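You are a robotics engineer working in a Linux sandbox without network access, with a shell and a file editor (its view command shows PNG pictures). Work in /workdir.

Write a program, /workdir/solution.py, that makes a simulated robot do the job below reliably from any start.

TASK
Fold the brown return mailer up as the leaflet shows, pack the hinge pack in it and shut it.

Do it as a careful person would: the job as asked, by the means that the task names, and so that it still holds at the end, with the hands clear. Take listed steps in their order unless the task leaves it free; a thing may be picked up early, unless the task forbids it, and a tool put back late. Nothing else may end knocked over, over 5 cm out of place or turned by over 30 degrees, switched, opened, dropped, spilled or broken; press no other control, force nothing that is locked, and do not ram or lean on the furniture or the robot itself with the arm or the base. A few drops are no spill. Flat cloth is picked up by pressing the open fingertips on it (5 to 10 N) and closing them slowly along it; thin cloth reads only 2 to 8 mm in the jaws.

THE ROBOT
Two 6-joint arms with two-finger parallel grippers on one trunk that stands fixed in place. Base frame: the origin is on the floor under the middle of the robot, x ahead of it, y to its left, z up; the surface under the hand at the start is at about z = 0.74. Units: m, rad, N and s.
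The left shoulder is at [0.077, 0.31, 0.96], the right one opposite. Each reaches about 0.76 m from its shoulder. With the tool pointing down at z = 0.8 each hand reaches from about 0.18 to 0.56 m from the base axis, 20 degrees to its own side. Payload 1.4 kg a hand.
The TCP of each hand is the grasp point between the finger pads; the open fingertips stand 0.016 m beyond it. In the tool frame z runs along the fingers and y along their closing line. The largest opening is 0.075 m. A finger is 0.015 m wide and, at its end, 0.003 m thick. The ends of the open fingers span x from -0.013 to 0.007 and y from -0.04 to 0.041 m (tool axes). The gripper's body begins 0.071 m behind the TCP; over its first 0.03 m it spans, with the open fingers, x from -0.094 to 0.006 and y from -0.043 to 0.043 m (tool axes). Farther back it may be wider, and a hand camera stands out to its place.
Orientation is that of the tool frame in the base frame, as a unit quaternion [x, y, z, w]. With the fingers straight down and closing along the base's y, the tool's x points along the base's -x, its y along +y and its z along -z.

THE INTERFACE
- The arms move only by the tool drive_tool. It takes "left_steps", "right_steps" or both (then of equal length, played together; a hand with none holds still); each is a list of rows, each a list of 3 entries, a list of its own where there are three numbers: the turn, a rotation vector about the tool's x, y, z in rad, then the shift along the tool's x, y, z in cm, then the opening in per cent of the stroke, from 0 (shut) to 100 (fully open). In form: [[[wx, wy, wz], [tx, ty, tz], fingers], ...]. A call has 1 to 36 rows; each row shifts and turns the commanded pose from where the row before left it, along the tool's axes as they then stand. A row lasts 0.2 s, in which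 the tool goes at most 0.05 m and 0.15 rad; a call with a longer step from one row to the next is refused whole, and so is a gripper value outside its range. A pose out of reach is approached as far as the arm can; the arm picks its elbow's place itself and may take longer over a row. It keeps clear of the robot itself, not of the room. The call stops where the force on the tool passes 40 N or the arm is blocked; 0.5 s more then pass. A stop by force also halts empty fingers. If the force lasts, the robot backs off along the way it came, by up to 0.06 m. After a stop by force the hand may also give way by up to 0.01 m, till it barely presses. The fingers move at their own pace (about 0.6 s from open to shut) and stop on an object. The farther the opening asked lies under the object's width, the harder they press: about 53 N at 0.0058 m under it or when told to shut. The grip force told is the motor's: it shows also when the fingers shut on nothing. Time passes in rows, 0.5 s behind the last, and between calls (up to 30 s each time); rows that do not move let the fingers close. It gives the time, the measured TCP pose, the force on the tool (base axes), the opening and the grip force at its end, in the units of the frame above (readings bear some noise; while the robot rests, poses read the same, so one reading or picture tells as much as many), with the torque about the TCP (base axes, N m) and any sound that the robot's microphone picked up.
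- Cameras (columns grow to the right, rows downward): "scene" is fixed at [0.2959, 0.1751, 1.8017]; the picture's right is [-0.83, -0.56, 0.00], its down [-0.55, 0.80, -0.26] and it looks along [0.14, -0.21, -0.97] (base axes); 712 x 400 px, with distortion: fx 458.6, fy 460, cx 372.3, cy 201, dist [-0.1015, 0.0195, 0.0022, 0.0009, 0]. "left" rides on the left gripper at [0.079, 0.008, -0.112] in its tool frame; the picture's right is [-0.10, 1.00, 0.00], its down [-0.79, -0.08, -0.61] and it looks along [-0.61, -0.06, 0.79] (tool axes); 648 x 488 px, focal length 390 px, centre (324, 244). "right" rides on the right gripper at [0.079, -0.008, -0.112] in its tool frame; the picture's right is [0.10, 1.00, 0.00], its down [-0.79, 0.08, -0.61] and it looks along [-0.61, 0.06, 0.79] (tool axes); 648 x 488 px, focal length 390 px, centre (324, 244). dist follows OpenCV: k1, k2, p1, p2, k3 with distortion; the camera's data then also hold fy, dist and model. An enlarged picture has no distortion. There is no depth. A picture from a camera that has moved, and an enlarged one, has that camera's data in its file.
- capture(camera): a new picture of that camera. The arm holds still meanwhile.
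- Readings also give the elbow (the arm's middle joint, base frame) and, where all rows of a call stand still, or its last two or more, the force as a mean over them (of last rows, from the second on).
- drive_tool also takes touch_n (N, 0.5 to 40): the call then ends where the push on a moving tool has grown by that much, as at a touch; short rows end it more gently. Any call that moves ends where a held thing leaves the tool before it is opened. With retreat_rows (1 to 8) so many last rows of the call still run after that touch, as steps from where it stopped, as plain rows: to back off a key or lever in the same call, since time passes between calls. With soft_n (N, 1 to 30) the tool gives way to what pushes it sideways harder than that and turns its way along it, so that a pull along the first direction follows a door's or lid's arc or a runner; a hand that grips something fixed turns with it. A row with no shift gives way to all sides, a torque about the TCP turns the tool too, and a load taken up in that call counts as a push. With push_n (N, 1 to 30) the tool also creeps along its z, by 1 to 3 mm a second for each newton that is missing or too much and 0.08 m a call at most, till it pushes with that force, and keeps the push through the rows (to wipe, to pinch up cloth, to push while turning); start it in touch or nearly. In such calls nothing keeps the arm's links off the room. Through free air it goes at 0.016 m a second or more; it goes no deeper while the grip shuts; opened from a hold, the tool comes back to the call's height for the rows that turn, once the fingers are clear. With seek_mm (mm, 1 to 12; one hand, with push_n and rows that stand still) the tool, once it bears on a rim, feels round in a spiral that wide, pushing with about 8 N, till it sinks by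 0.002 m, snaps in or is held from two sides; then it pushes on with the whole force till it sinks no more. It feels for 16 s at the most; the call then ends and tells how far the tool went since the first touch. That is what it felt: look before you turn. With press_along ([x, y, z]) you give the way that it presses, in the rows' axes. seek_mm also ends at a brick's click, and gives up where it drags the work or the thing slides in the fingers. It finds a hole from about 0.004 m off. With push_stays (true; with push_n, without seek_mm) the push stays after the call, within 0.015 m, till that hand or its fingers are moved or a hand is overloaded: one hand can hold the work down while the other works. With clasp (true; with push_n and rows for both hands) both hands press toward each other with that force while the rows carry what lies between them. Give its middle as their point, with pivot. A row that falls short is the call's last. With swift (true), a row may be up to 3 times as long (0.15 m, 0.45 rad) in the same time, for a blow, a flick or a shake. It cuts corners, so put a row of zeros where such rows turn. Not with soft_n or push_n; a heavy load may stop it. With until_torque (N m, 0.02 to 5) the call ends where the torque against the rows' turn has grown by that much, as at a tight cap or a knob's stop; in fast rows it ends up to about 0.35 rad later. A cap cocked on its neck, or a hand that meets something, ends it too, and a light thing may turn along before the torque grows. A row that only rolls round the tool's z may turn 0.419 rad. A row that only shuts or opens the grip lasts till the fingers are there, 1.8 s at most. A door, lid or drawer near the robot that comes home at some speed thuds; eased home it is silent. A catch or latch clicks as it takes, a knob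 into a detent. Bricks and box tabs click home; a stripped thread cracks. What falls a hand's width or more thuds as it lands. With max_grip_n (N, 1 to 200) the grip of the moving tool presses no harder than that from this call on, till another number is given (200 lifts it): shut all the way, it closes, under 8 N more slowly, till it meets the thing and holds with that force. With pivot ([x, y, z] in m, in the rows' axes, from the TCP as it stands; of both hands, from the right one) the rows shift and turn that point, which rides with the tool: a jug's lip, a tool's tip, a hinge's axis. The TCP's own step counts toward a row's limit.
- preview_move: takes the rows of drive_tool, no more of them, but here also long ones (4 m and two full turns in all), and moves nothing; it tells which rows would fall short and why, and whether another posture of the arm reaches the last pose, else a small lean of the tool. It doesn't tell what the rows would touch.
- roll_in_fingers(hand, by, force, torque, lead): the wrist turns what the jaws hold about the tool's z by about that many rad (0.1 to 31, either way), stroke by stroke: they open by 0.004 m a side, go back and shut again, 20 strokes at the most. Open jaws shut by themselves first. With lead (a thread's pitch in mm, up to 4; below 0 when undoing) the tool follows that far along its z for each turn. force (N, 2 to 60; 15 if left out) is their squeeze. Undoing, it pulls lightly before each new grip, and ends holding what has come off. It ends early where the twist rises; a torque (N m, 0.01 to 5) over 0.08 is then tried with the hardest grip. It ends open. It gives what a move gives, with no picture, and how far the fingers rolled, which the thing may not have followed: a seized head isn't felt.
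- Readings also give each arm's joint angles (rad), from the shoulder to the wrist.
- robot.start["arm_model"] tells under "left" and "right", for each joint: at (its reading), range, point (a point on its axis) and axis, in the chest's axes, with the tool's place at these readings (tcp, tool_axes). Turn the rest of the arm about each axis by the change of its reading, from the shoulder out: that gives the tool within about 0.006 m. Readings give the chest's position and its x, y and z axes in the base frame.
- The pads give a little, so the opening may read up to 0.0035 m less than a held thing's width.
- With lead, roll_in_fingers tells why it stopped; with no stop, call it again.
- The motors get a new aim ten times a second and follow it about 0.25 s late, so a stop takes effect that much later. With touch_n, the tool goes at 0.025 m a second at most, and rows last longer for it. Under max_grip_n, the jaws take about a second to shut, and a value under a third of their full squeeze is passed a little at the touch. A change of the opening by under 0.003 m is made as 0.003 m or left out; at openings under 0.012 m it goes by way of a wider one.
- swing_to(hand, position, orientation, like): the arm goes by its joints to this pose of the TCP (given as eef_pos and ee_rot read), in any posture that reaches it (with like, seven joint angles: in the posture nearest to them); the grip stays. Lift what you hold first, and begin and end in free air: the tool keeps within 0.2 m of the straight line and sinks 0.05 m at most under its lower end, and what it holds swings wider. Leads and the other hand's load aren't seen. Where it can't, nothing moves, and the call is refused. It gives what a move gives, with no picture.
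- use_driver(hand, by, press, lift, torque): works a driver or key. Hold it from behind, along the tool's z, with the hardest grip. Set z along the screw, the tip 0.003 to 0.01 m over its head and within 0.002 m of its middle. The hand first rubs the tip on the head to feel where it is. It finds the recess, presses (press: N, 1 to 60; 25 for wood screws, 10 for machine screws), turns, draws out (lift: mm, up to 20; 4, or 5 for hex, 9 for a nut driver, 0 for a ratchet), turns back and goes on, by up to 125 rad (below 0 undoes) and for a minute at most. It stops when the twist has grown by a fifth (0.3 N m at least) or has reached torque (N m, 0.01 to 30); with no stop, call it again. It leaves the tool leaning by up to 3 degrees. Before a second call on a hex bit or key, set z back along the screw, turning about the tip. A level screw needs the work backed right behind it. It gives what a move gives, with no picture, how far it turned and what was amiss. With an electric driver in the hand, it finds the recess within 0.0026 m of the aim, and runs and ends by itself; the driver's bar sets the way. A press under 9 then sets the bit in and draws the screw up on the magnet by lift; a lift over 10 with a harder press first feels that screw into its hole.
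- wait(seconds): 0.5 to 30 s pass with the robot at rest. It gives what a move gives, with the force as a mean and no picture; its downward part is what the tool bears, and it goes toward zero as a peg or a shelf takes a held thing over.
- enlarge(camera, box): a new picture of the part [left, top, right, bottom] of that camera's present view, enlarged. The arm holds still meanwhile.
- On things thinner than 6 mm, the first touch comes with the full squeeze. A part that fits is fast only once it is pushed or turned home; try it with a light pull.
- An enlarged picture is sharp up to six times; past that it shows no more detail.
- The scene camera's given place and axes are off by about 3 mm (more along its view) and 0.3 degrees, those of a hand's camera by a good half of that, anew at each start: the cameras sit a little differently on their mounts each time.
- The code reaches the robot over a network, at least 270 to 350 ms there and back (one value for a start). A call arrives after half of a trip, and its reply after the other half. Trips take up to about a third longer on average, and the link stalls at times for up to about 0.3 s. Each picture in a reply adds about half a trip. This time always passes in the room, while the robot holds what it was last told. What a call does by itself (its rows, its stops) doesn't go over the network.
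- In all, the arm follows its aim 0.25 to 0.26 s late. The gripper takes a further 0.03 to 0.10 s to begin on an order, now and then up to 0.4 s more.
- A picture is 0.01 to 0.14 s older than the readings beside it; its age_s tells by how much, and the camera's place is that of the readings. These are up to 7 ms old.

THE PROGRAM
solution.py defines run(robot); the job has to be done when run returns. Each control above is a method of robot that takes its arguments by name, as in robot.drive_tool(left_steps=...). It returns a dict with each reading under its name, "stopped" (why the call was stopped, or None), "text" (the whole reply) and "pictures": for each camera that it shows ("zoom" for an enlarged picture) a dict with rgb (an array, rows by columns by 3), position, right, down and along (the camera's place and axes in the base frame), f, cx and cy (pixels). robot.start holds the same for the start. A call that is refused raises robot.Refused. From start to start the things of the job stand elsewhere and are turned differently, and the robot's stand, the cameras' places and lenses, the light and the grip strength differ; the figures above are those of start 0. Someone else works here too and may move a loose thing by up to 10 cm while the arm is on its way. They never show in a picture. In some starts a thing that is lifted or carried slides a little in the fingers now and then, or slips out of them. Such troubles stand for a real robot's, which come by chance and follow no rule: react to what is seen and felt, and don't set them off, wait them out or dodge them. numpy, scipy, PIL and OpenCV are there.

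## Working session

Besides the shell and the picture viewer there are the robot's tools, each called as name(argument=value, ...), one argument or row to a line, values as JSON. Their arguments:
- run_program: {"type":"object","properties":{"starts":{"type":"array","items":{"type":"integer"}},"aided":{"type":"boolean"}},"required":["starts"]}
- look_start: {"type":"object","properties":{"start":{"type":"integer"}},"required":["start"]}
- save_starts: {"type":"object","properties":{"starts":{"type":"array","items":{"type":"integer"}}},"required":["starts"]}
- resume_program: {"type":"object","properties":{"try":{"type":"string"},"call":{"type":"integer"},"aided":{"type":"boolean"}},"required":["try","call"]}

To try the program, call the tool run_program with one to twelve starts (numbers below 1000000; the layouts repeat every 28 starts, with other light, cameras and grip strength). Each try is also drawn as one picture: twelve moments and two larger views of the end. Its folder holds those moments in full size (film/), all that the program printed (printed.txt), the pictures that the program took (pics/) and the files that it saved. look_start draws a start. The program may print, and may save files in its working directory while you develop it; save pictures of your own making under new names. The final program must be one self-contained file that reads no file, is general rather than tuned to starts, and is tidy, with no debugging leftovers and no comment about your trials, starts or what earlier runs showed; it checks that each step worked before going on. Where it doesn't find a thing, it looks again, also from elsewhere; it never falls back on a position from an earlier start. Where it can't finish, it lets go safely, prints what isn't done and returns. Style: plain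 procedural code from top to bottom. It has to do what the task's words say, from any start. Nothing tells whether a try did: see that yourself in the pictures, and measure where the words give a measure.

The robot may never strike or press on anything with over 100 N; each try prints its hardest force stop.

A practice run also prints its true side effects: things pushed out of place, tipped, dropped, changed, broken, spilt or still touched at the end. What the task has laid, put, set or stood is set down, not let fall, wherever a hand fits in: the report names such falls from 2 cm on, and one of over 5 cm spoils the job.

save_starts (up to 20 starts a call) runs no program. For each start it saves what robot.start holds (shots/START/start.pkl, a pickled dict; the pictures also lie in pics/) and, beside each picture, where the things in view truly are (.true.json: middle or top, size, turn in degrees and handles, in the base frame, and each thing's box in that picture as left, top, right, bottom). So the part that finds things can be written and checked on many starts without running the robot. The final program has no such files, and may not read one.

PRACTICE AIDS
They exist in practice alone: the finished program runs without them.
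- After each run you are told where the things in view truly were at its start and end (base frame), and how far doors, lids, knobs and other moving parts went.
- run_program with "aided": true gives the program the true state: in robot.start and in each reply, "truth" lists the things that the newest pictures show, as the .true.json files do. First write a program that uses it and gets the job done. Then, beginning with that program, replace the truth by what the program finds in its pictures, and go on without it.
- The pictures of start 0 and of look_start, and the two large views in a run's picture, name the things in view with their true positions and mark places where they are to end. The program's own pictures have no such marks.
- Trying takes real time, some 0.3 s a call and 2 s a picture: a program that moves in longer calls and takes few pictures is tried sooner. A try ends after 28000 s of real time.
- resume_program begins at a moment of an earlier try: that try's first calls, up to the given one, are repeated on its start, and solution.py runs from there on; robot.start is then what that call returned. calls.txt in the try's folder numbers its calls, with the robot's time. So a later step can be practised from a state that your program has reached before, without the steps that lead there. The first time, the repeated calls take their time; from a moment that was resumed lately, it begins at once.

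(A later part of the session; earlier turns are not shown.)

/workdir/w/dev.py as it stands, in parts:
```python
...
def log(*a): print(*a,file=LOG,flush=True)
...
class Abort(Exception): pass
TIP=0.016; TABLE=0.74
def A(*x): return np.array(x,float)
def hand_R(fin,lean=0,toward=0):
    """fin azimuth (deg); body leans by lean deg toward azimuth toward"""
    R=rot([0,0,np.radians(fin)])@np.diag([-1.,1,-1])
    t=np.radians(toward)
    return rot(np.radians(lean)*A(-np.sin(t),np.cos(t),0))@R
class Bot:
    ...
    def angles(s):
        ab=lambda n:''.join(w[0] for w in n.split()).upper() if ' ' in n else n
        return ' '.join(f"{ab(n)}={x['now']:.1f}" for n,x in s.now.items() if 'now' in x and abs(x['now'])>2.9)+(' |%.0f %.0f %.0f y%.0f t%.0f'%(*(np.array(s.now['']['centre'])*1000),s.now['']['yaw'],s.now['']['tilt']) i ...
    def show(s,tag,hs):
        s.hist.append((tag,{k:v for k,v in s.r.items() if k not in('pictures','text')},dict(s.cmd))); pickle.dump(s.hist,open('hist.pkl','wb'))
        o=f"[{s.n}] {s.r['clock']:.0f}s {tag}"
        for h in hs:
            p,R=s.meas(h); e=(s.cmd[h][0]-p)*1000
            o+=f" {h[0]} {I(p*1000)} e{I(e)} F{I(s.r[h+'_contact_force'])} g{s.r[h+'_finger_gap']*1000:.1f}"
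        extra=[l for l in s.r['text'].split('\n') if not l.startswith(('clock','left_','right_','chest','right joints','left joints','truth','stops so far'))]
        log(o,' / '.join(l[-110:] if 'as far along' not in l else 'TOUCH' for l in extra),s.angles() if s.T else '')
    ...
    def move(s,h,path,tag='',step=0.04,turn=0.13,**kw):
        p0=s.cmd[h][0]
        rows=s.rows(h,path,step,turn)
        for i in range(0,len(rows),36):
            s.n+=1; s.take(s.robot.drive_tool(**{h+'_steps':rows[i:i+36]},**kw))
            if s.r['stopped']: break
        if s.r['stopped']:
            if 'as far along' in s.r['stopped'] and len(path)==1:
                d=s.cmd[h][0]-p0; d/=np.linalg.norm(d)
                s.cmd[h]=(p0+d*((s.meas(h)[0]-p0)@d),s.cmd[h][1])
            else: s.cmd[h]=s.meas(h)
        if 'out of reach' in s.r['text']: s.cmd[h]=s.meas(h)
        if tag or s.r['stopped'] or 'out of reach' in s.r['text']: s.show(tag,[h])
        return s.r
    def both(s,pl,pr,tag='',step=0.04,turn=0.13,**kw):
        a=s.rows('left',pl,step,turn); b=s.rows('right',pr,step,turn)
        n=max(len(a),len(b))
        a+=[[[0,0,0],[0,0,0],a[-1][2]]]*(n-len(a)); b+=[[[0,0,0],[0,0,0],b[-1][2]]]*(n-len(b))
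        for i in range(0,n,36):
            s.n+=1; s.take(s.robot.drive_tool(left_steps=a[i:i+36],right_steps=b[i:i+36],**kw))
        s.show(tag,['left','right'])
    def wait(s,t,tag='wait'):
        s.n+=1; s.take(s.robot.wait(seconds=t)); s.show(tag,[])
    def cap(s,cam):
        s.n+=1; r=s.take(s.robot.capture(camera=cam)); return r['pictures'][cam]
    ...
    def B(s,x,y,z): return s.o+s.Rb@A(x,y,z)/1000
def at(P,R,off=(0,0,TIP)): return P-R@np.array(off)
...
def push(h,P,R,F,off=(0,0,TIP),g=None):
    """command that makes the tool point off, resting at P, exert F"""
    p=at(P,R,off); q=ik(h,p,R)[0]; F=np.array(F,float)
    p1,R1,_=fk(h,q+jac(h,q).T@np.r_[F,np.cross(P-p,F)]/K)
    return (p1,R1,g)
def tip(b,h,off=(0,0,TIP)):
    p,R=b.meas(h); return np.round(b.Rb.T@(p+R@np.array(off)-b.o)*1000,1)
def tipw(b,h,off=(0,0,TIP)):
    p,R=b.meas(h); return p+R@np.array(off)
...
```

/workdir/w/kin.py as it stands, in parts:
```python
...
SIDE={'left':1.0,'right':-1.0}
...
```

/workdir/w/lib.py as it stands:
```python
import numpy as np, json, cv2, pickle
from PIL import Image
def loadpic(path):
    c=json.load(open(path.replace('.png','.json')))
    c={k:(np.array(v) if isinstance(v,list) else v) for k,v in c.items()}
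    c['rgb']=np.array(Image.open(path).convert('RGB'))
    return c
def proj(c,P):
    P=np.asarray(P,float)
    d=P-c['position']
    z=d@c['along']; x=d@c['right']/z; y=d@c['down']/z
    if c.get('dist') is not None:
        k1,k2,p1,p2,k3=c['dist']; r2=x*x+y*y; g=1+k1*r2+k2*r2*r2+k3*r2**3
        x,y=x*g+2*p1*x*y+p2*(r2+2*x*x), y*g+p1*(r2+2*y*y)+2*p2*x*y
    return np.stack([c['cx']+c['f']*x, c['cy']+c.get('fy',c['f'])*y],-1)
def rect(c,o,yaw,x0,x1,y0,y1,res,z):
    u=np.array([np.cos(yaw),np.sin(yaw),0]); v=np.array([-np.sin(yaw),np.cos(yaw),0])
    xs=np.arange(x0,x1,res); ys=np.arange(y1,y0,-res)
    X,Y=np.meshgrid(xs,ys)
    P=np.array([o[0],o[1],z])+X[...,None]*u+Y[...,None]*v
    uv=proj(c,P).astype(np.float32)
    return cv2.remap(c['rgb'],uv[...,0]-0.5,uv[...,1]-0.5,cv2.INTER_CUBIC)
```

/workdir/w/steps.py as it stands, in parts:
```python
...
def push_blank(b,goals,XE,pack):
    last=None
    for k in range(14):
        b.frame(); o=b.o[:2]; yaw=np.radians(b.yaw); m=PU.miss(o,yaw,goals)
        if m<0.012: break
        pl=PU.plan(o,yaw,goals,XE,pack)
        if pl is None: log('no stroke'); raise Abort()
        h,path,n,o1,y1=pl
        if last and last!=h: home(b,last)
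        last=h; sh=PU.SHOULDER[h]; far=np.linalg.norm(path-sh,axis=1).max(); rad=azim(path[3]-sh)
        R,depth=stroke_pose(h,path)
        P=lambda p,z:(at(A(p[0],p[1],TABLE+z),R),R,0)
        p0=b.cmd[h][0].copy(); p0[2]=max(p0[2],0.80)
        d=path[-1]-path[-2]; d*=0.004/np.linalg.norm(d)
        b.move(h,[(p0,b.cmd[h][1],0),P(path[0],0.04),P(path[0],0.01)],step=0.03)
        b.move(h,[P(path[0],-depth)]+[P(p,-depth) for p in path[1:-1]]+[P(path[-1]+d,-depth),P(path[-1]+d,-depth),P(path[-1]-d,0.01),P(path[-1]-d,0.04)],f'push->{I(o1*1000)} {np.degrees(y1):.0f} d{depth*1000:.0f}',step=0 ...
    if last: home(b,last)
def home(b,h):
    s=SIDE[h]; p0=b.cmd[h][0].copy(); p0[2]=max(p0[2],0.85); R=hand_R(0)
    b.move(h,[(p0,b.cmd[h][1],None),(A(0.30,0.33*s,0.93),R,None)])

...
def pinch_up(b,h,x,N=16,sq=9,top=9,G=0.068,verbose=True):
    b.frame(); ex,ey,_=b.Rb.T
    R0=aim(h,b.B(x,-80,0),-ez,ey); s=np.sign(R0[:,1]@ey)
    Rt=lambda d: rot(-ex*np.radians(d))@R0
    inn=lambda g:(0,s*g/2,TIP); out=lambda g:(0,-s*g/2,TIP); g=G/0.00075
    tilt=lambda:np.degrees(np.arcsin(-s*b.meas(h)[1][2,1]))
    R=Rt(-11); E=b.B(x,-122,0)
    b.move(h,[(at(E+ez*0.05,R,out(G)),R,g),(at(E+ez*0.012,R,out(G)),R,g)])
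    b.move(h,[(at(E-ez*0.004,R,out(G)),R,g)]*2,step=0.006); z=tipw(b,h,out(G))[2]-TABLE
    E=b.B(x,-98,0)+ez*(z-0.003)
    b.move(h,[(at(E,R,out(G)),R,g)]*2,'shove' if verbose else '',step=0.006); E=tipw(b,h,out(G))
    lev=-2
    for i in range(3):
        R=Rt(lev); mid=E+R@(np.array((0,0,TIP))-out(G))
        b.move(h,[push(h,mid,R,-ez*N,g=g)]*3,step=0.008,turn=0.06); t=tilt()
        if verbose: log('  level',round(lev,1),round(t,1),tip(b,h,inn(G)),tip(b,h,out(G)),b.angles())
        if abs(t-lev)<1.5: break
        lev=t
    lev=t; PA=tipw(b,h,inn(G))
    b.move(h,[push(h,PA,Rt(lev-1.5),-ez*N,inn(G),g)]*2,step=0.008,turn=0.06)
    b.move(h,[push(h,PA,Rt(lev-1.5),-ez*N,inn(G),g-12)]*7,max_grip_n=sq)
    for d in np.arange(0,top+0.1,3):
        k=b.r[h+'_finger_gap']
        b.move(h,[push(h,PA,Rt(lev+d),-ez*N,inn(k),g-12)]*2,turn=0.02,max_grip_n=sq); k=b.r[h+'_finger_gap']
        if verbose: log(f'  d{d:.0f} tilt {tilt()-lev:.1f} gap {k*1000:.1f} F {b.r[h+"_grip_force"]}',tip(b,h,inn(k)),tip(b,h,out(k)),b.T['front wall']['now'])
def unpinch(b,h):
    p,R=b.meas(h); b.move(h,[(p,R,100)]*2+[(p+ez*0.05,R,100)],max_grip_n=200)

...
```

```bash
cd /workdir; w/L
```

```text
[2] 10s push->(411 -162) 179 d8 l (452 -46 790) e(-3 -4 6) F(9 -9 -0) g0.0   |436 -152 742 y169 t0
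[3] 11s  l (451 -46 790) e(0 0 0) F(1 0 -0) g0.0 pproached as far as the arm can: row 1 (row 1: the arm would meet the other arm; short by 0.026 m and 0.0 rad)  |436 -152 742 y169 t0
[4] 13s  r (296 -154 1022) e(0 0 0) F(0 1 0) g0.0 roached as far as the arm can: row 2 (row 2: the arm would meet the other arm; short by 0.027 m and 0.087 rad)  |436 -152 742 y169 t0
[6] 18s push->(391 -135) 178 d8 r (423 -170 965) e(171 -7 -170) F(-4 0 -2) g0.0   |436 -152 742 y169 t0
[7] 20s  r (448 -166 968) e(0 0 0) F(-4 -0 -1) g0.0 pproached as far as the arm can: row 3 (row 3: the arm would meet the other arm; short by 0.022 m and 0.0 rad)  |436 -152 742 y169 t0
[8] 21s push->(391 -135) 178 d8 r (451 -169 966) e(0 0 0) F(5 1 2) g0.0 roached as far as the arm can: row 1 (row 1: the arm would meet the other arm; short by 0.011 m and 0.035 rad)  |436 -152 742 y169 t0
[9] 22s  r (451 -168 966) e(0 0 0) F(-0 0 -0) g0.0 roached as far as the arm can: row 2 (row 2: the arm would meet the other arm; short by 0.031 m and 0.105 rad)  |436 -152 742 y169 t0
[10] 23s push->(391 -135) 178 d8 r (451 -168 966) e(0 0 0) F(-1 -0 0) g0.0 roached as far as the arm can: row 1 (row 1: the arm would meet the other arm; short by 0.015 m and 0.035 rad)  |436 -152 742 y169 t0
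[11] 25s  r (451 -168 966) e(0 0 0) F(-2 0 -1) g0.0 roached as far as the arm can: row 2 (row 2: the arm would meet the other arm; short by 0.028 m and 0.105 rad)  |436 -152 742 y169 t0
[12] 26s push->(391 -135) 178 d8 r (451 -168 966) e(0 0 0) F(-1 0 -1) g0.0 roached as far as the arm can: row 1 (row 1: the arm would meet the other arm; short by 0.014 m and 0.035 rad)  |436 -152 742 y169 t0
[13] 27s  r (451 -168 966) e(0 0 0) F(-1 -1 -0) g0.0 proached as far as the arm can: row 2 (row 2: the arm would meet the other arm; short by 0.03 m and 0.105 rad)  |436 -152 742 y169 t0
[14] 28s push->(391 -135) 178 d8 r (451 -168 966) e(0 0 0) F(-0 -0 -0) g0.0 roached as far as the arm can: row 1 (row 1: the arm would meet the other arm; short by 0.014 m and 0.035 rad)  |436 -152 742 y169 t0
[15] 30s  r (451 -168 966) e(0 0 0) F(-0 -0 -0) g0.0 roached as far as the arm can: row 2 (row 2: the arm would meet the other arm; short by 0.031 m and 0.105 rad)  |436 -152 742 y169 t0
[16] 30s push->(391 -135) 178 d8 r (451 -168 966) e(0 0 0) F(-1 1 -1) g0.0 roached as far as the arm can: row 1 (row 1: the arm would meet the other arm; short by 0.013 m and 0.035 rad)  |436 -152 742 y169 t0
[17] 32s  r (451 -168 966) e(0 0 0) F(-1 -0 -0) g0.0 proached as far as the arm can: row 2 (row 2: the arm would meet the other arm; short by 0.03 m and 0.105 rad)  |436 -152 742 y169 t0
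[18] 33s push->(391 -135) 178 d8 r (451 -168 966) e(0 0 0) F(-1 0 0) g0.0 roached as far as the arm can: row 1 (row 1: the arm would meet the other arm; short by 0.014 m and 0.035 rad)  |436 -152 742 y169 t0
[19] 34s  r (451 -168 966) e(0 0 0) F(-1 0 -0) g0.0 proached as far as the arm can: row 2 (row 2: the arm would meet the other arm; short by 0.03 m and 0.105 rad)  |436 -152 742 y169 t0
[20] 35s push->(391 -135) 178 d8 r (451 -168 966) e(0 0 0) F(-0 0 -0) g0.0 roached as far as the arm can: row 1 (row 1: the arm would meet the other arm; short by 0.014 m and 0.035 rad)  |436 -152 742 y169 t0
[21] 37s  r (451 -168 966) e(0 0 0) F(-1 0 -0) g0.0 proached as far as the arm can: row 2 (row 2: the arm would meet the other arm; short by 0.03 m and 0.105 rad)  |436 -152 742 y169 t0
[22] 38s push->(391 -135) 178 d8 r (451 -168 966) e(0 0 0) F(-1 -0 0) g0.0 roached as far as the arm can: row 1 (row 1: the arm would meet the other arm; short by 0.014 m and 0.035 rad)  |436 -152 742 y169 t0
[23] 39s  r (451 -168 966) e(0 0 0) F(0 -0 -1) g0.0 roached as far as the arm can: row 2 (row 2: the arm would meet the other arm; short by 0.028 m and 0.105 rad)  |436 -152 742 y169 t0
[24] 40s push->(391 -135) 178 d8 r (451 -168 966) e(0 0 0) F(-1 -0 -0) g0.0 roached as far as the arm can: row 1 (row 1: the arm would meet the other arm; short by 0.014 m and 0.035 rad)  |436 -152 742 y169 t0
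[25] 42s  r (451 -168 966) e(0 0 0) F(-1 0 -0) g0.0 roached as far as the arm can: row 2 (row 2: the arm would meet the other arm; short by 0.031 m and 0.105 rad)  |436 -152 742 y169 t0
[26] 42s push->(391 -135) 178 d8 r (451 -168 966) e(0 0 0) F(-0 -1 0) g0.0 roached as far as the arm can: row 1 (row 1: the arm would meet the other arm; short by 0.013 m and 0.035 rad)  |436 -152 742 y169 t0
[27] 44s  r (451 -168 966) e(0 0 0) F(-1 -1 0) g0.0 proached as far as the arm can: row 2 (row 2: the arm would meet the other arm; short by 0.03 m and 0.105 rad)  |436 -152 742 y169 t0
[28] 45s push->(391 -135) 178 d8 r (451 -168 966) e(0 0 0) F(-1 -0 -0) g0.0 roached as far as the arm can: row 1 (row 1: the arm would meet the other arm; short by 0.015 m and 0.035 rad)  |436 -152 742 y169 t0
[29] 46s  r (451 -168 966) e(0 0 0) F(-1 -1 -0) g0.0 proached as far as the arm can: row 2 (row 2: the arm would meet the other arm; short by 0.03 m and 0.105 rad)  |436 -152 742 y169 t0
[30] 47s push->(391 -135) 178 d8 r (451 -168 966) e(0 0 0) F(-1 -1 -1) g0.0 roached as far as the arm can: row 1 (row 1: the arm would meet the other arm; short by 0.015 m and 0.052 rad)  |436 -152 742 y169 t0
[32] 51s  r (340 -206 876) e(0 0 0) F(-0 -0 0) g67.9 roached as far as the arm can: row 4 (row 4: the arm would meet the other arm; short by 0.021 m and 0.017 rad)  |436 -152 742 y169 t0
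[33] 52s  r (339 -206 876) e(0 0 0) F(-1 -1 1) g67.9 pproached as far as the arm can: row 1 (row 1: the arm would meet the other arm; short by 0.006 m and 0.0 rad)  |436 -152 742 y169 t0
[34] 53s shove r (340 -206 876) e(0 0 0) F(-1 -0 0) g67.9 pproached as far as the arm can: row 1 (row 1: the arm would meet the other arm; short by 0.005 m and 0.0 rad)  |436 -152 742 y169 t0
[35] 54s  r (340 -207 875) e(0 0 0) F(-2 0 0) g67.9 roached as far as the arm can: row 1 (row 1: the arm would meet the other arm; short by 0.005 m and 0.017 rad)  |436 -152 742 y169 t0
  level -2 -4.4 [ 80.2 106.9 122. ] [ 87.6  39.5 116.9]  |436 -152 742 y169 t0
[36] 55s  r (340 -207 875) e(0 0 0) F(-2 -1 1) g67.9 roached as far as the arm can: row 1 (row 1: the arm would meet the other arm; short by 0.006 m and 0.035 rad)  |436 -152 742 y169 t0
  level -4.4 -4.5 [ 80.2 107.  122.1] [ 87.5  39.6 116.8]  |436 -152 742 y169 t0
[37] 56s  r (340 -207 875) e(0 0 0) F(-0 -0 0) g67.9 roached as far as the arm can: row 1 (row 1: the arm would meet the other arm; short by 0.008 m and 0.035 rad)  |436 -152 742 y169 t0
[38] 58s  r (341 -207 875) e(0 0 0) F(-1 1 0) g60.8 roached as far as the arm can: row 1 (row 1: the arm would meet the other arm; short by 0.029 m and 0.122 rad)  |436 -152 742 y169 t0
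[39] 59s  r (341 -207 875) e(0 0 0) F(0 -1 -0) g60.8 roached as far as the arm can: row 1 (row 1: the arm would meet the other arm; short by 0.005 m and 0.017 rad)  |436 -152 742 y169 t0
  d0 tilt 0.0 gap 60.8 F 0.0 [ 79.4 103.2 121.5] [ 85.6  42.9 116.8] -0.1
  d3 tilt 3.7 gap 60.8 F 0.2 [ 77.4 102.   97.9] [77.5 41.2 97.1] -0.1
  d6 tilt 5.5 gap 60.8 F 0.1 [ 79.3 105.3  96.6] [79.1 44.5 97.7] -0.1
  d9 tilt 8.1 gap 60.8 F 0.0 [ 81.4 107.1  96.9] [ 81.6  46.4 100.7] -0.1
[44] 70s wait   |436 -152 742 y169 t0
rest -0.1  |436 -152 742 y169 t0
[46] 73s  r (346 -194 895) e(0 0 0) F(-0 -0 0) g67.9 roached as far as the arm can: row 1 (row 1: the arm would meet the other arm; short by 0.018 m and 0.017 rad)  |436 -152 742 y169 t0
[47] 75s  r (351 -180 879) e(0 0 0) F(-2 -1 -0) g67.9 pproached as far as the arm can: row 5 (row 5: the arm would meet the other arm; short by 0.006 m and 0.0 rad)  |436 -152 742 y169 t0
[48] 76s shove r (351 -180 879) e(0 0 0) F(-2 -1 -0) g67.9 roached as far as the arm can: row 1 (row 1: the arm would meet the other arm; short by 0.006 m and 0.017 rad)  |436 -152 742 y169 t0
[49] 77s  r (351 -180 879) e(0 0 0) F(-1 -1 -0) g67.9 roached as far as the arm can: row 1 (row 1: the arm would meet the other arm; short by 0.007 m and 0.017 rad)  |436 -152 742 y169 t0
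  level -2 0.3 [ 78.7  77.4 122.5] [ 78.8   9.4 122.9]  |436 -152 742 y169 t0
[50] 78s  r (351 -180 879) e(0 0 0) F(-2 -0 0) g67.9 roached as far as the arm can: row 1 (row 1: the arm would meet the other arm; short by 0.008 m and 0.017 rad)  |436 -152 742 y169 t0
  level 0.3 0.3 [ 78.6  77.4 122.5] [ 78.7   9.4 122.9]  |436 -152 742 y169 t0
[51] 79s  r (351 -180 879) e(0 0 0) F(-2 -1 -0) g67.9 pproached as far as the arm can: row 1 (row 1: the arm would meet the other arm; short by 0.007 m and 0.0 rad)  |436 -152 742 y169 t0
[52] 80s  r (353 -180 879) e(0 0 0) F(-6 -2 -2) g58.9 proached as far as the arm can: row 1 (row 1: the arm would meet the other arm; short by 0.03 m and 0.017 rad)  |436 -152 742 y169 t0
[53] 81s  r (353 -179 879) e(0 0 0) F(-1 -1 -0) g58.9 roached as far as the arm can: row 1 (row 1: the arm would meet the other arm; short by 0.026 m and 0.017 rad)  |436 -152 742 y169 t0
  d0 tilt 0.0 gap 58.9 F 0.1 [ 77.1  71.8 122.4] [ 77.2  12.9 122.8] -0.1
[54] 82s  r (353 -179 879) e(0 0 0) F(-2 -1 -1) g58.9 roached as far as the arm can: row 1 (row 1: the arm would meet the other arm; short by 0.012 m and 0.017 rad)  |436 -152 742 y169 t0
  d3 tilt 0.0 gap 58.9 F 0.0 [ 77.1  71.8 122.4] [ 77.2  12.9 122.8] -0.1
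  d6 tilt 3.9 gap 58.9 F 0.0 [78.6 82.  95.9] [ 78.6  23.3 100.2] -0.1
  d9 tilt 6.3 gap 58.9 F 0.1 [78.5 84.  96.4] [ 78.5  25.5 103.2] -0.1
  d12 tilt 8.2 gap 58.9 F 0.0 [80.8 87.2 95.2] [ 81.   29.  103.9] -0.1
[59] 93s wait   |436 -152 742 y169 t0
rest -0.1  |436 -152 742 y169 t0
[61] 96s  r (350 -194 904) e(0 0 0) F(-2 -0 0) g67.9 proached as far as the arm can: row 1 (row 1: the arm would meet the other arm; short by 0.03 m and 0.052 rad)  |436 -152 742 y169 t0
[62] 97s  r (350 -188 900) e(0 0 0) F(-2 -0 -1) g67.9 roached as far as the arm can: row 2 (row 2: the arm would meet the other arm; short by 0.006 m and 0.017 rad)  |436 -152 742 y169 t0
[63] 98s shove r (350 -188 900) e(0 0 0) F(-2 -1 0) g67.9 roached as far as the arm can: row 1 (row 1: the arm would meet the other arm; short by 0.006 m and 0.017 rad)  |436 -152 742 y169 t0
[64] 99s  r (350 -188 900) e(0 0 0) F(-1 -1 0) g67.9 roached as far as the arm can: row 1 (row 1: the arm would meet the other arm; short by 0.006 m and 0.052 rad)  |436 -152 742 y169 t0
  level -2 7.7 [ 77.7  83.8 139.9] [ 78.1  16.4 149. ]  |436 -152 742 y169 t0
  level 7.7 3.1 [ 79.   97.4 115.4] [ 79.3  29.5 119.1]  |436 -152 742 y169 t0
  level 3.1 -0.3 [ 78.2  94.2 119.6] [ 78.5  26.2 119.2]  |436 -152 742 y169 t0
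[67] 104s  r (351 -194 866) e(0 0 0) F(0 -0 0) g67.9 pproached as far as the arm can: row 3 (row 3: the arm would meet the other arm; short by 0.007 m and 0.0 rad)  |436 -152 742 y169 t0
[68] 105s  r (350 -194 864) e(0 0 0) F(-6 -2 -1) g58.9 pproached as far as the arm can: row 1 (row 1: the arm would meet the other arm; short by 0.018 m and 0.0 rad)  |436 -152 742 y169 t0
  d0 tilt 0.4 gap 58.9 F 0.1 [76.7 89.2 95. ] [76.8 30.3 95.2] -0.1
  d3 tilt 2.3 gap 58.9 F 0.0 [79.1 94.2 92.9] [79.  35.3 94.9] -0.1
  d6 tilt 4.2 gap 58.9 F 0.0 [79.5 97.4 93.2] [79.8 38.6 97.3] -0.1
  d9 tilt 6.4 gap 58.9 F 0.1 [ 80.8 100.   94.3] [ 80.8  41.4 100.5] -0.1
  d12 tilt 8.6 gap 58.9 F 0.0 [ 81.5 101.9  93.4] [ 82.   43.7 101.9] -0.1
  d15 tilt 10.9 gap 58.9 F 0.0 [ 82.9 106.5  93. ] [ 83.   48.6 103.8] -0.1
[76] 120s wait   |436 -152 742 y169 t0
rest -0.1  |436 -152 742 y169 t0
```

```bash
cd /workdir; python3 - <<'E'
s=open('w/dev.py').read()
s=s.replace("s.show(tag,[h])\n        return s.r","s.show(tag,[h])\n        if 'out of reach' in s.r['text']: raise Abort()\n        return s.r")
s=s.replace("        s.show(tag,['left','right'])","        if tag or s.r['stopped'] or 'out of reach' in s.r['text']: s.show(tag,['left','right'])\n        if 'out of reach' in s.r['text']: raise Abort()")
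open('w/dev.py','w').write(s)
s=open('w/steps.py').read()
s=s.replace("    last=None\n","    last=None; R=hand_R(0); b.both(*[[(A(0.30,0.36*SIDE[h],0.93),R,0)] for h in SIDE])\n").replace("A(0.30,0.33*s,0.93)","A(0.30,0.36*s,0.93)")
open('w/steps.py','w').write(s)
E
```

```text
(no output)
```

run_program(
  starts=[24],
  aided=true,
)

```text
start 24: the program ran to its end; ended at 109 s after 49 calls; force stops 0; side effects: none; picture: runs/031_start24/film.png
truly, at the start (base frame, m): brown return mailer middle [0.449, -0.07, 0.741], turned 175.0 degrees; hinge pack middle [0.574, 0.25, 0.753], turned -89.0 degrees; brown return mailer inside top [0.448, -0.074, 0.743], turned 175.0 degrees; brown return mailer right back ear middle [0.328, -0.138, 0.741], turned to 0.0 degrees (shut 90.0, open 0.0); brown return mailer right lid wing middle [0.333, -0.221, 0.741], turned to 0.0 degrees (shut 90.0, open 0.0); brown return mailer right wall top middle [0.3, -0.056, 0.741], turned to 0.0 degrees (shut 90.0, open 0.0); brown return mailer right outer wall middle [0.329, -0.059, 0.741], turned to -0.0 degrees (shut 90.0, open 0.0); brown return mailer right inner wall middle [0.27, -0.053, 0.741], turned to 0.0 degrees (shut 90.0, open 0.0); brown return mailer back wall middle [0.441, -0.151, 0.741], turned to -0.0 degrees (shut 90.0, open 0.0); brown return mailer lid middle [0.434, -0.229, 0.741], turned to -0.0 degrees (shut 90.0, open 0.0); brown return mailer right front ear middle [0.343, 0.019, 0.741], turned to -0.0 degrees (shut 90.0, open 0.0); brown return mailer tuck flap middle [0.427, -0.304, 0.741], turned to -0.0 degrees (shut 90.0, open 0.0); brown return mailer front wall middle [0.456, 0.01, 0.741], turned to 0.0 degrees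 (shut 90.0, open 0.0); brown return mailer left lid wing middle [0.534, -0.24, 0.741], turned to 0.0 degrees (shut 90.0, open 0.0); brown return mailer left back ear middle [0.554, -0.16, 0.741], turned to 0.0 degrees (shut 90.0, open 0.0); brown return mailer left outer wall middle [0.568, -0.082, 0.741], turned to -0.0 degrees (shut 90.0, open 0.0)
truly, at the end (base frame, m): brown return mailer middle [0.381, -0.134, 0.742], turned 178.0 degrees; hinge pack middle [0.574, 0.25, 0.753], turned -89.0 degrees; brown return mailer inside top [0.381, -0.138, 0.743], turned 178.0 degrees; brown return mailer right front ear middle [0.27, -0.051, 0.742], turned to 0.1 degrees (shut 90.0, open 0.0); brown return mailer front wall middle [0.383, -0.054, 0.742], turned to 1.2 degrees (shut 90.0, open 0.0); brown return mailer right outer wall middle [0.261, -0.13, 0.742], turned to 0.1 degrees (shut 90.0, open 0.0); brown return mailer right wall top middle [0.231, -0.13, 0.742], turned to 0.0 degrees (shut 90.0, open 0.0); brown return mailer right inner wall middle [0.202, -0.129, 0.742], turned to 0.0 degrees (shut 90.0, open 0.0); brown return mailer right back ear middle [0.265, -0.21, 0.742], turned to 0.1 degrees (shut 90.0, open 0.0); brown return mailer back wall middle [0.379, -0.214, 0.742], turned to 0.0 degrees (shut 90.0, open 0.0); brown return mailer left front ear middle [0.497, -0.058, 0.742], turned to 0.1 degrees (shut 90.0, open 0.0); brown return mailer left outer wall middle [0.501, -0.137, 0.742], turned to 0.0 degrees (shut 90.0, open 0.0); brown return mailer left wall top middle [0.531, -0.138, 0.742], turned to 0.0 degrees (shut 90.0, open 0.0); brown return mailer left back ear middle [0.492, -0.216, 0.742], turned to 0.1 degrees (shut 90.0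, open 0.0); brown return mailer right lid wing middle [0.275, -0.291, 0.742], turned to 0.0 degrees (shut 90.0, open 0.0); brown return mailer lid middle [0.376, -0.293, 0.742], turned to -0.0 degrees (shut 90.0, open 0.0)
truly, parts that move: brown return mailer right back ear turns from 90 (shut) to 0 (open) degrees: 0 at the start, 0 to 0.1 on the way, 0.1 at the end; brown return mailer right lid wing turns from 90 (shut) to 0 (open) degrees: 0 at the start, 0 to 0 on the way, 0 at the end; brown return mailer right wall top turns from 90 (shut) to 0 (open) degrees: 0 at the start, 0 to 0 on the way, 0 at the end; brown return mailer right outer wall turns from 90 (shut) to 0 (open) degrees: -0 at the start, -0 to 0.2 on the way, 0.1 at the end; brown return mailer right inner wall turns from 90 (shut) to 0 (open) degrees: 0 at the start, 0 to 0 on the way, 0 at the end; brown return mailer back wall turns from 90 (shut) to 0 (open) degrees: -0 at the start, -0 to -0 on the way, 0 at the end; brown return mailer lid turns from 90 (shut) to 0 (open) degrees: -0 at the start, -0 to -0 on the way, -0 at the end; brown return mailer right front ear turns from 90 (shut) to 0 (open) degrees: -0 at the start, -0 to 0.1 on the way, 0.1 at the end
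```

```bash
cd /workdir; w/L | head -60
```

```text
[3] 11s push->(411 -162) 179 d8 l (449 -48 792) e(-1 -3 4) F(-1 1 -1) g0.0   |437 -151 742 y169 t0
[6] 24s push->(377 -130) 180 d8 r (579 -163 790) e(2 1 5) F(-8 -1 -1) g0.0   |381 -140 742 y179 t0
[10] 34s shove r (325 -61 764) e(-3 -10 -2) F(0 3 1) g68.2   |381 -140 742 y179 t0
  level -2 -2.4 [ 56.4 -42.    3.2] [  55.9 -109.9    0.4]  |381 -140 741 y179 t0
  d0 tilt 0.5 gap 59.8 F 0.1 [ 56.  -46.5   3.3] [  55.9 -106.3    1.3] 0.1
  d3 tilt 3.4 gap 59.8 F 0.0 [ 56.3 -46.4   3. ] [  56.  -106.2    4. ] 0.1
  d6 tilt 6.5 gap 59.6 F 0.1 [ 56.1 -46.2   2.9] [  56.  -105.6    7.2] 0.1
  d9 tilt 9.4 gap 59.6 F 0.0 [ 56.3 -46.3   2.7] [  56.1 -105.5   10. ] 0.1
[19] 52s wait   |381 -137 741 y179 t0
rest 0.2  |381 -138 742 y179 t0
[23] 59s shove r (326 -58 764) e(-4 -11 -2) F(2 3 0) g68.0   |381 -138 742 y179 t0
  level -2 -2.6 [ 56.1 -43.5   3.5] [  55.7 -111.5    0.4]  |381 -138 741 y179 t0
  d0 tilt 0.6 gap 59.8 F 0.1 [ 56.1 -48.6   3.4] [  55.8 -108.3    1.2] 0.2
  d3 tilt 3.8 gap 59.8 F 0.0 [ 56.  -48.2   3.1] [  55.7 -108.     4.3] 0.2
  d6 tilt 6.8 gap 59.8 F 0.1 [ 55.7 -48.    2.7] [  55.5 -107.6    7. ] 0.2
  d9 tilt 9.6 gap 59.6 F 0.1 [ 55.8 -48.3   2.6] [  55.6 -107.5    9.8] 0.2
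  d12 tilt 12.5 gap 59.6 F 0.1 [ 56.  -48.    2.6] [  55.7 -106.7   12.8] 0.2
[33] 79s wait   |381 -136 741 y178 t0
rest 0.2  |381 -136 742 y179 t0
[37] 86s shove r (325 -56 764) e(-3 -11 -2) F(-0 3 -0) g68.6   |381 -136 742 y179 t0
  level -2 -2.5 [ 56.9 -42.9   3.5] [  56.5 -110.8    0.5]  |381 -136 741 y179 t0
  d0 tilt 0.8 gap 58.7 F 1.1 [ 56.8 -47.4   3.1] [  56.6 -106.1    1.3] 1.6
  d3 tilt 3.7 gap 58.3 F 0.1 [ 56.6 -47.2   3. ] [  56.5 -105.5    4.2] 1.3
  d6 tilt 6.3 gap 58.1 F 0.1 [ 57.  -47.3   2.9] [  56.7 -105.3    6.8] 1.3
  d9 tilt 9.5 gap 58.1 F 0.0 [ 56.9 -47.1   2.6] [  56.7 -104.8    9.7] 1.3
  d12 tilt 12.3 gap 58.1 F 0.1 [ 56.9 -47.2   2.5] [  56.7 -104.5   12.4] 1.3
  d15 tilt 15.3 gap 58.0 F 0.1 [ 56.9 -47.1   2.2] [  56.9 -103.6   15. ] 1.2
[48] 107s wait   |381 -133 741 y178 t0
rest 1.2  |381 -134 742 y178 t0
```

```bash
cd /workdir; python3 - <<'E'
s=open('w/steps.py').read()
a=s.index("    E=b.B(x,-98,0)"); e=s.index("def unpinch")
s=s[:a]+'''    E=b.B(x,-84,0)+ez*(z-0.003)
    b.move(h,[(at(E,R,out(G)),R,g)]*2,'shove' if verbose else '',step=0.006); E=tipw(b,h,out(G))
    lev=-2
    for i in range(3):
        R=Rt(lev); mid=E+R@(np.array((0,0,TIP))-out(G))
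        b.move(h,[push(h,mid,R,-ez*N,g=g)]*3,step=0.008,turn=0.06); t=tilt()
        if abs(t-lev)<1.5: break
        lev=t
    if verbose: log('  level',round(t,1),tip(b,h,inn(G)),tip(b,h,out(G)),b.angles())
    lev=t; PA=tipw(b,h,inn(G)); R=Rt(lev); o=(0,s*G*0.2,TIP)
    b.move(h,[push(h,PA+R@(np.array(o)-inn(G)),R,-ez*N,o,60)]*7,max_grip_n=sq); k=b.r[h+'_finger_gap']; PA=tipw(b,h,inn(k))
    if verbose: log(f'  shut tilt {tilt()-lev:.1f} gap {k*1000:.1f} F {b.r[h+"_grip_force"]}',tip(b,h,inn(k)),tip(b,h,out(k)),b.T['front wall']['now'])
    for d in np.arange(0,top+0.1,3):
        k=b.r[h+'_finger_gap']
        b.move(h,[push(h,PA,Rt(lev+d),-ez*N,inn(k),60)]*2,turn=0.02,max_grip_n=sq); k=b.r[h+'_finger_gap']
        if verbose: log(f'  d{d:.0f} tilt {tilt()-lev:.1f} gap {k*1000:.1f} F {b.r[h+"_grip_force"]}',tip(b,h,inn(k)),tip(b,h,out(k)),b.T['front wall']['now'])
        if k<0.05: break
'''+s[e:]
open('w/steps.py','w').write(s)
E
cat > solution.py <<'E'
import sys; sys.path.insert(0,'/workdir/w')
from steps import *
def run(robot):
  try:
    b=Bot(robot); h='right'; b.cap('scene')
    for i in range(3):
        pinch_up(b,h,60,top=9+3*i); b.cap(h); b.wait(5); unpinch(b,h); log('rest',b.T['front wall']['now'],b.angles())
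  except Abort: log('abort')
E
```

```text
(no output)
```

resume_program(
  try="031_start24",
  call=7,
  aided=true,
)

```text
start 24: the program ran to its end; ended at 105 s after 39 calls; force stops 0; side effects: none; picture: runs/032_start24/film.png
truly, at the start (base frame, m): brown return mailer middle [0.449, -0.07, 0.741], turned 175.0 degrees; hinge pack middle [0.574, 0.25, 0.753], turned -89.0 degrees; brown return mailer inside top [0.448, -0.074, 0.743], turned 175.0 degrees; brown return mailer right back ear middle [0.328, -0.138, 0.741], turned to 0.0 degrees (shut 90.0, open 0.0); brown return mailer right lid wing middle [0.333, -0.221, 0.741], turned to 0.0 degrees (shut 90.0, open 0.0); brown return mailer right wall top middle [0.3, -0.056, 0.741], turned to 0.0 degrees (shut 90.0, open 0.0); brown return mailer right outer wall middle [0.329, -0.059, 0.741], turned to -0.0 degrees (shut 90.0, open 0.0); brown return mailer right inner wall middle [0.27, -0.053, 0.741], turned to 0.0 degrees (shut 90.0, open 0.0); brown return mailer back wall middle [0.441, -0.151, 0.741], turned to -0.0 degrees (shut 90.0, open 0.0); brown return mailer lid middle [0.434, -0.229, 0.741], turned to -0.0 degrees (shut 90.0, open 0.0); brown return mailer right front ear middle [0.343, 0.019, 0.741], turned to -0.0 degrees (shut 90.0, open 0.0); brown return mailer tuck flap middle [0.427, -0.304, 0.741], turned to -0.0 degrees (shut 90.0, open 0.0); brown return mailer front wall middle [0.456, 0.01, 0.741], turned to 0.0 degrees (shut 90.0, open 0.0); brown return mailer left lid wing middle [0.534, -0.24, 0.741], turned to 0.0 degrees (shut 90.0, open 0.0); brown return mailer left back ear middle [0.554, -0.16, 0.741], turned to 0.0 degrees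 (shut 90.0, open 0.0); brown return mailer left outer wall middle [0.568, -0.082, 0.741], turned to -0.0 degrees (shut 90.0, open 0.0)
truly, at the end (base frame, m): brown return mailer middle [0.381, -0.151, 0.742], turned -179.0 degrees; hinge pack middle [0.574, 0.25, 0.753], turned -89.0 degrees; brown return mailer right front ear middle [0.266, -0.073, 0.742], turned to 0.1 degrees (shut 90.0, open 0.0); brown return mailer front wall middle [0.38, -0.071, 0.742], turned to 0.2 degrees (shut 90.0, open 0.0); brown return mailer right outer wall middle [0.261, -0.153, 0.742], turned to 0.1 degrees (shut 90.0, open 0.0); brown return mailer right wall top middle [0.231, -0.153, 0.742], turned to 0.0 degrees (shut 90.0, open 0.0); brown return mailer right inner wall middle [0.201, -0.153, 0.742], turned to 0.0 degrees (shut 90.0, open 0.0); brown return mailer right back ear middle [0.268, -0.232, 0.742], turned to 0.1 degrees (shut 90.0, open 0.0); brown return mailer back wall middle [0.382, -0.232, 0.742], turned to -0.0 degrees (shut 90.0, open 0.0); brown return mailer left front ear middle [0.493, -0.07, 0.742], turned to 0.1 degrees (shut 90.0, open 0.0); brown return mailer left outer wall middle [0.501, -0.15, 0.742], turned to 0.1 degrees (shut 90.0, open 0.0); brown return mailer right lid wing middle [0.281, -0.313, 0.742], turned to 0.1 degrees (shut 90.0, open 0.0); brown return mailer left wall top middle [0.53, -0.149, 0.742], turned to -0.0 degrees (shut 90.0, open 0.0); brown return mailer left back ear middle [0.495, -0.229, 0.742], turned to 0.1 degrees (shut 90.0, open 0.0); brown return mailer lid middle [0.383, -0.311, 0.742], turned to -0.0 degrees (shut 90.0, open 0.0); brown return mailer left inner wall middle [0.56, -0.149, 0.742], turned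 to -0.0 degrees (shut 90.0, open 0.0)
truly, parts that move: brown return mailer right back ear turns from 90 (shut) to 0 (open) degrees: 0 at the start, 0 to 0.1 on the way, 0.1 at the end; brown return mailer right lid wing turns from 90 (shut) to 0 (open) degrees: 0 at the start, 0 to 0.1 on the way, 0.1 at the end; brown return mailer right wall top turns from 90 (shut) to 0 (open) degrees: 0 at the start, 0 to 0 on the way, 0 at the end; brown return mailer right outer wall turns from 90 (shut) to 0 (open) degrees: -0 at the start, -0 to 0.1 on the way, 0.1 at the end; brown return mailer right inner wall turns from 90 (shut) to 0 (open) degrees: 0 at the start, 0 to 0 on the way, 0 at the end; brown return mailer back wall turns from 90 (shut) to 0 (open) degrees: -0 at the start, -0 to -0 on the way, -0 at the end; brown return mailer lid turns from 90 (shut) to 0 (open) degrees: -0 at the start, -0 to -0 on the way, -0 at the end; brown return mailer right front ear turns from 90 (shut) to 0 (open) degrees: -0 at the start, -0 to 0.1 on the way, 0.1 at the end
```

```bash
cd /workdir; w/L | head -60
```

```text
[4] 34s shove r (320 -74 763) e(2 -11 -1) F(1 2 1) g68.2   |381 -144 742 y179 t0
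  level -2.4 [ 62.2 -29.8   3.1] [ 61.7 -97.7   0.3]  |381 -145 741 y179 t0
  shut tilt -0.0 gap 67.1 F 13.1 [ 63.  -31.2   2.9] [ 62.7 -98.3   0.1] 0.1
  d0 tilt 0.3 gap 67.1 F 12.7 [ 63.7 -32.    2.9] [ 63.4 -99.    0.5] 0.1
  d3 tilt 2.8 gap 67.0 F 12.0 [ 62.7 -31.3   2.7] [ 62.2 -98.3   3.1] 3.4
  d6 tilt 5.6 gap 66.8 F 10.9 [ 63.  -31.3   2.7] [ 62.5 -98.    6.5] 7.1
  d9 tilt 7.8 gap 49.3 F 0.1 [ 64.2 -34.2   2.7] [ 64.6 -83.3   7.3] 0.2
[12] 51s wait   |381 -143 741 y179 t0
rest 0.2  |381 -147 741 y180 t0
[16] 59s shove r (319 -80 762) e(2 -13 -1) F(1 4 2) g68.0   |381 -149 742 y-180 t0
  level -2.1 [ 61.4 -32.1   2.9] [  61.  -100.1    0.5]  |381 -149 741 y-180 t0
  shut tilt 0.1 gap 66.6 F 10.2 [ 62.3 -34.2   3.1] [  62.4 -100.7    0.9] 0.0
  d0 tilt 0.2 gap 66.4 F 9.5 [ 62.9 -35.6   3. ] [  63.2 -102.     0.8] 0.0
  d3 tilt 2.4 gap 66.4 F 9.2 [ 62.1 -34.3   2.9] [  62.  -100.7    3.3] 2.8
  d6 tilt 5.5 gap 66.2 F 8.0 [ 62.3 -33.9   2.6] [  62.  -100.     6.6] 6.8
  d9 tilt 8.6 gap 66.1 F 6.5 [ 62.  -33.7   2.4] [ 61.7 -99.4  10. ] 10.7
  d12 tilt 10.7 gap 49.1 F 0.0 [ 63.4 -37.6   2.4] [ 63.8 -86.2   9.8] 0.1
[25] 77s wait   |381 -148 741 y-180 t0
rest 0.1  |381 -149 742 y-180 t0
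[29] 84s shove r (319 -82 763) e(2 -14 -1) F(1 2 1) g68.0   |381 -151 742 y-180 t0
  level -2.3 [ 61.  -32.2   3.2] [  60.9 -100.1    0.5]  |381 -151 741 y-180 t0
  shut tilt 0.1 gap 67.1 F 12.3 [ 61.8 -33.4   2.9] [  61.7 -100.4    0.3] 0.1
  d0 tilt 0.2 gap 67.0 F 12.1 [ 62.4 -35.    3.2] [  62.5 -102.     0.8] 0.1
  d3 tilt 2.6 gap 67.0 F 12.2 [ 61.8 -33.9   2.9] [  61.5 -100.9    3.3] 3.1
  d6 tilt 5.5 gap 66.8 F 10.8 [ 61.9 -33.6   2.6] [  61.7 -100.3    6.3] 6.9
  d9 tilt 8.4 gap 66.4 F 10.0 [ 61.8 -33.7   2.6] [ 61.5 -99.7   9.6] 10.6
  d12 tilt 10.7 gap 47.0 F 0.1 [ 62.7 -36.7   2.4] [ 63.1 -83.2   9.2] 0.1
[38] 103s wait   |381 -149 741 y-180 t0
rest 0.2  |381 -151 742 y-179 t0
```

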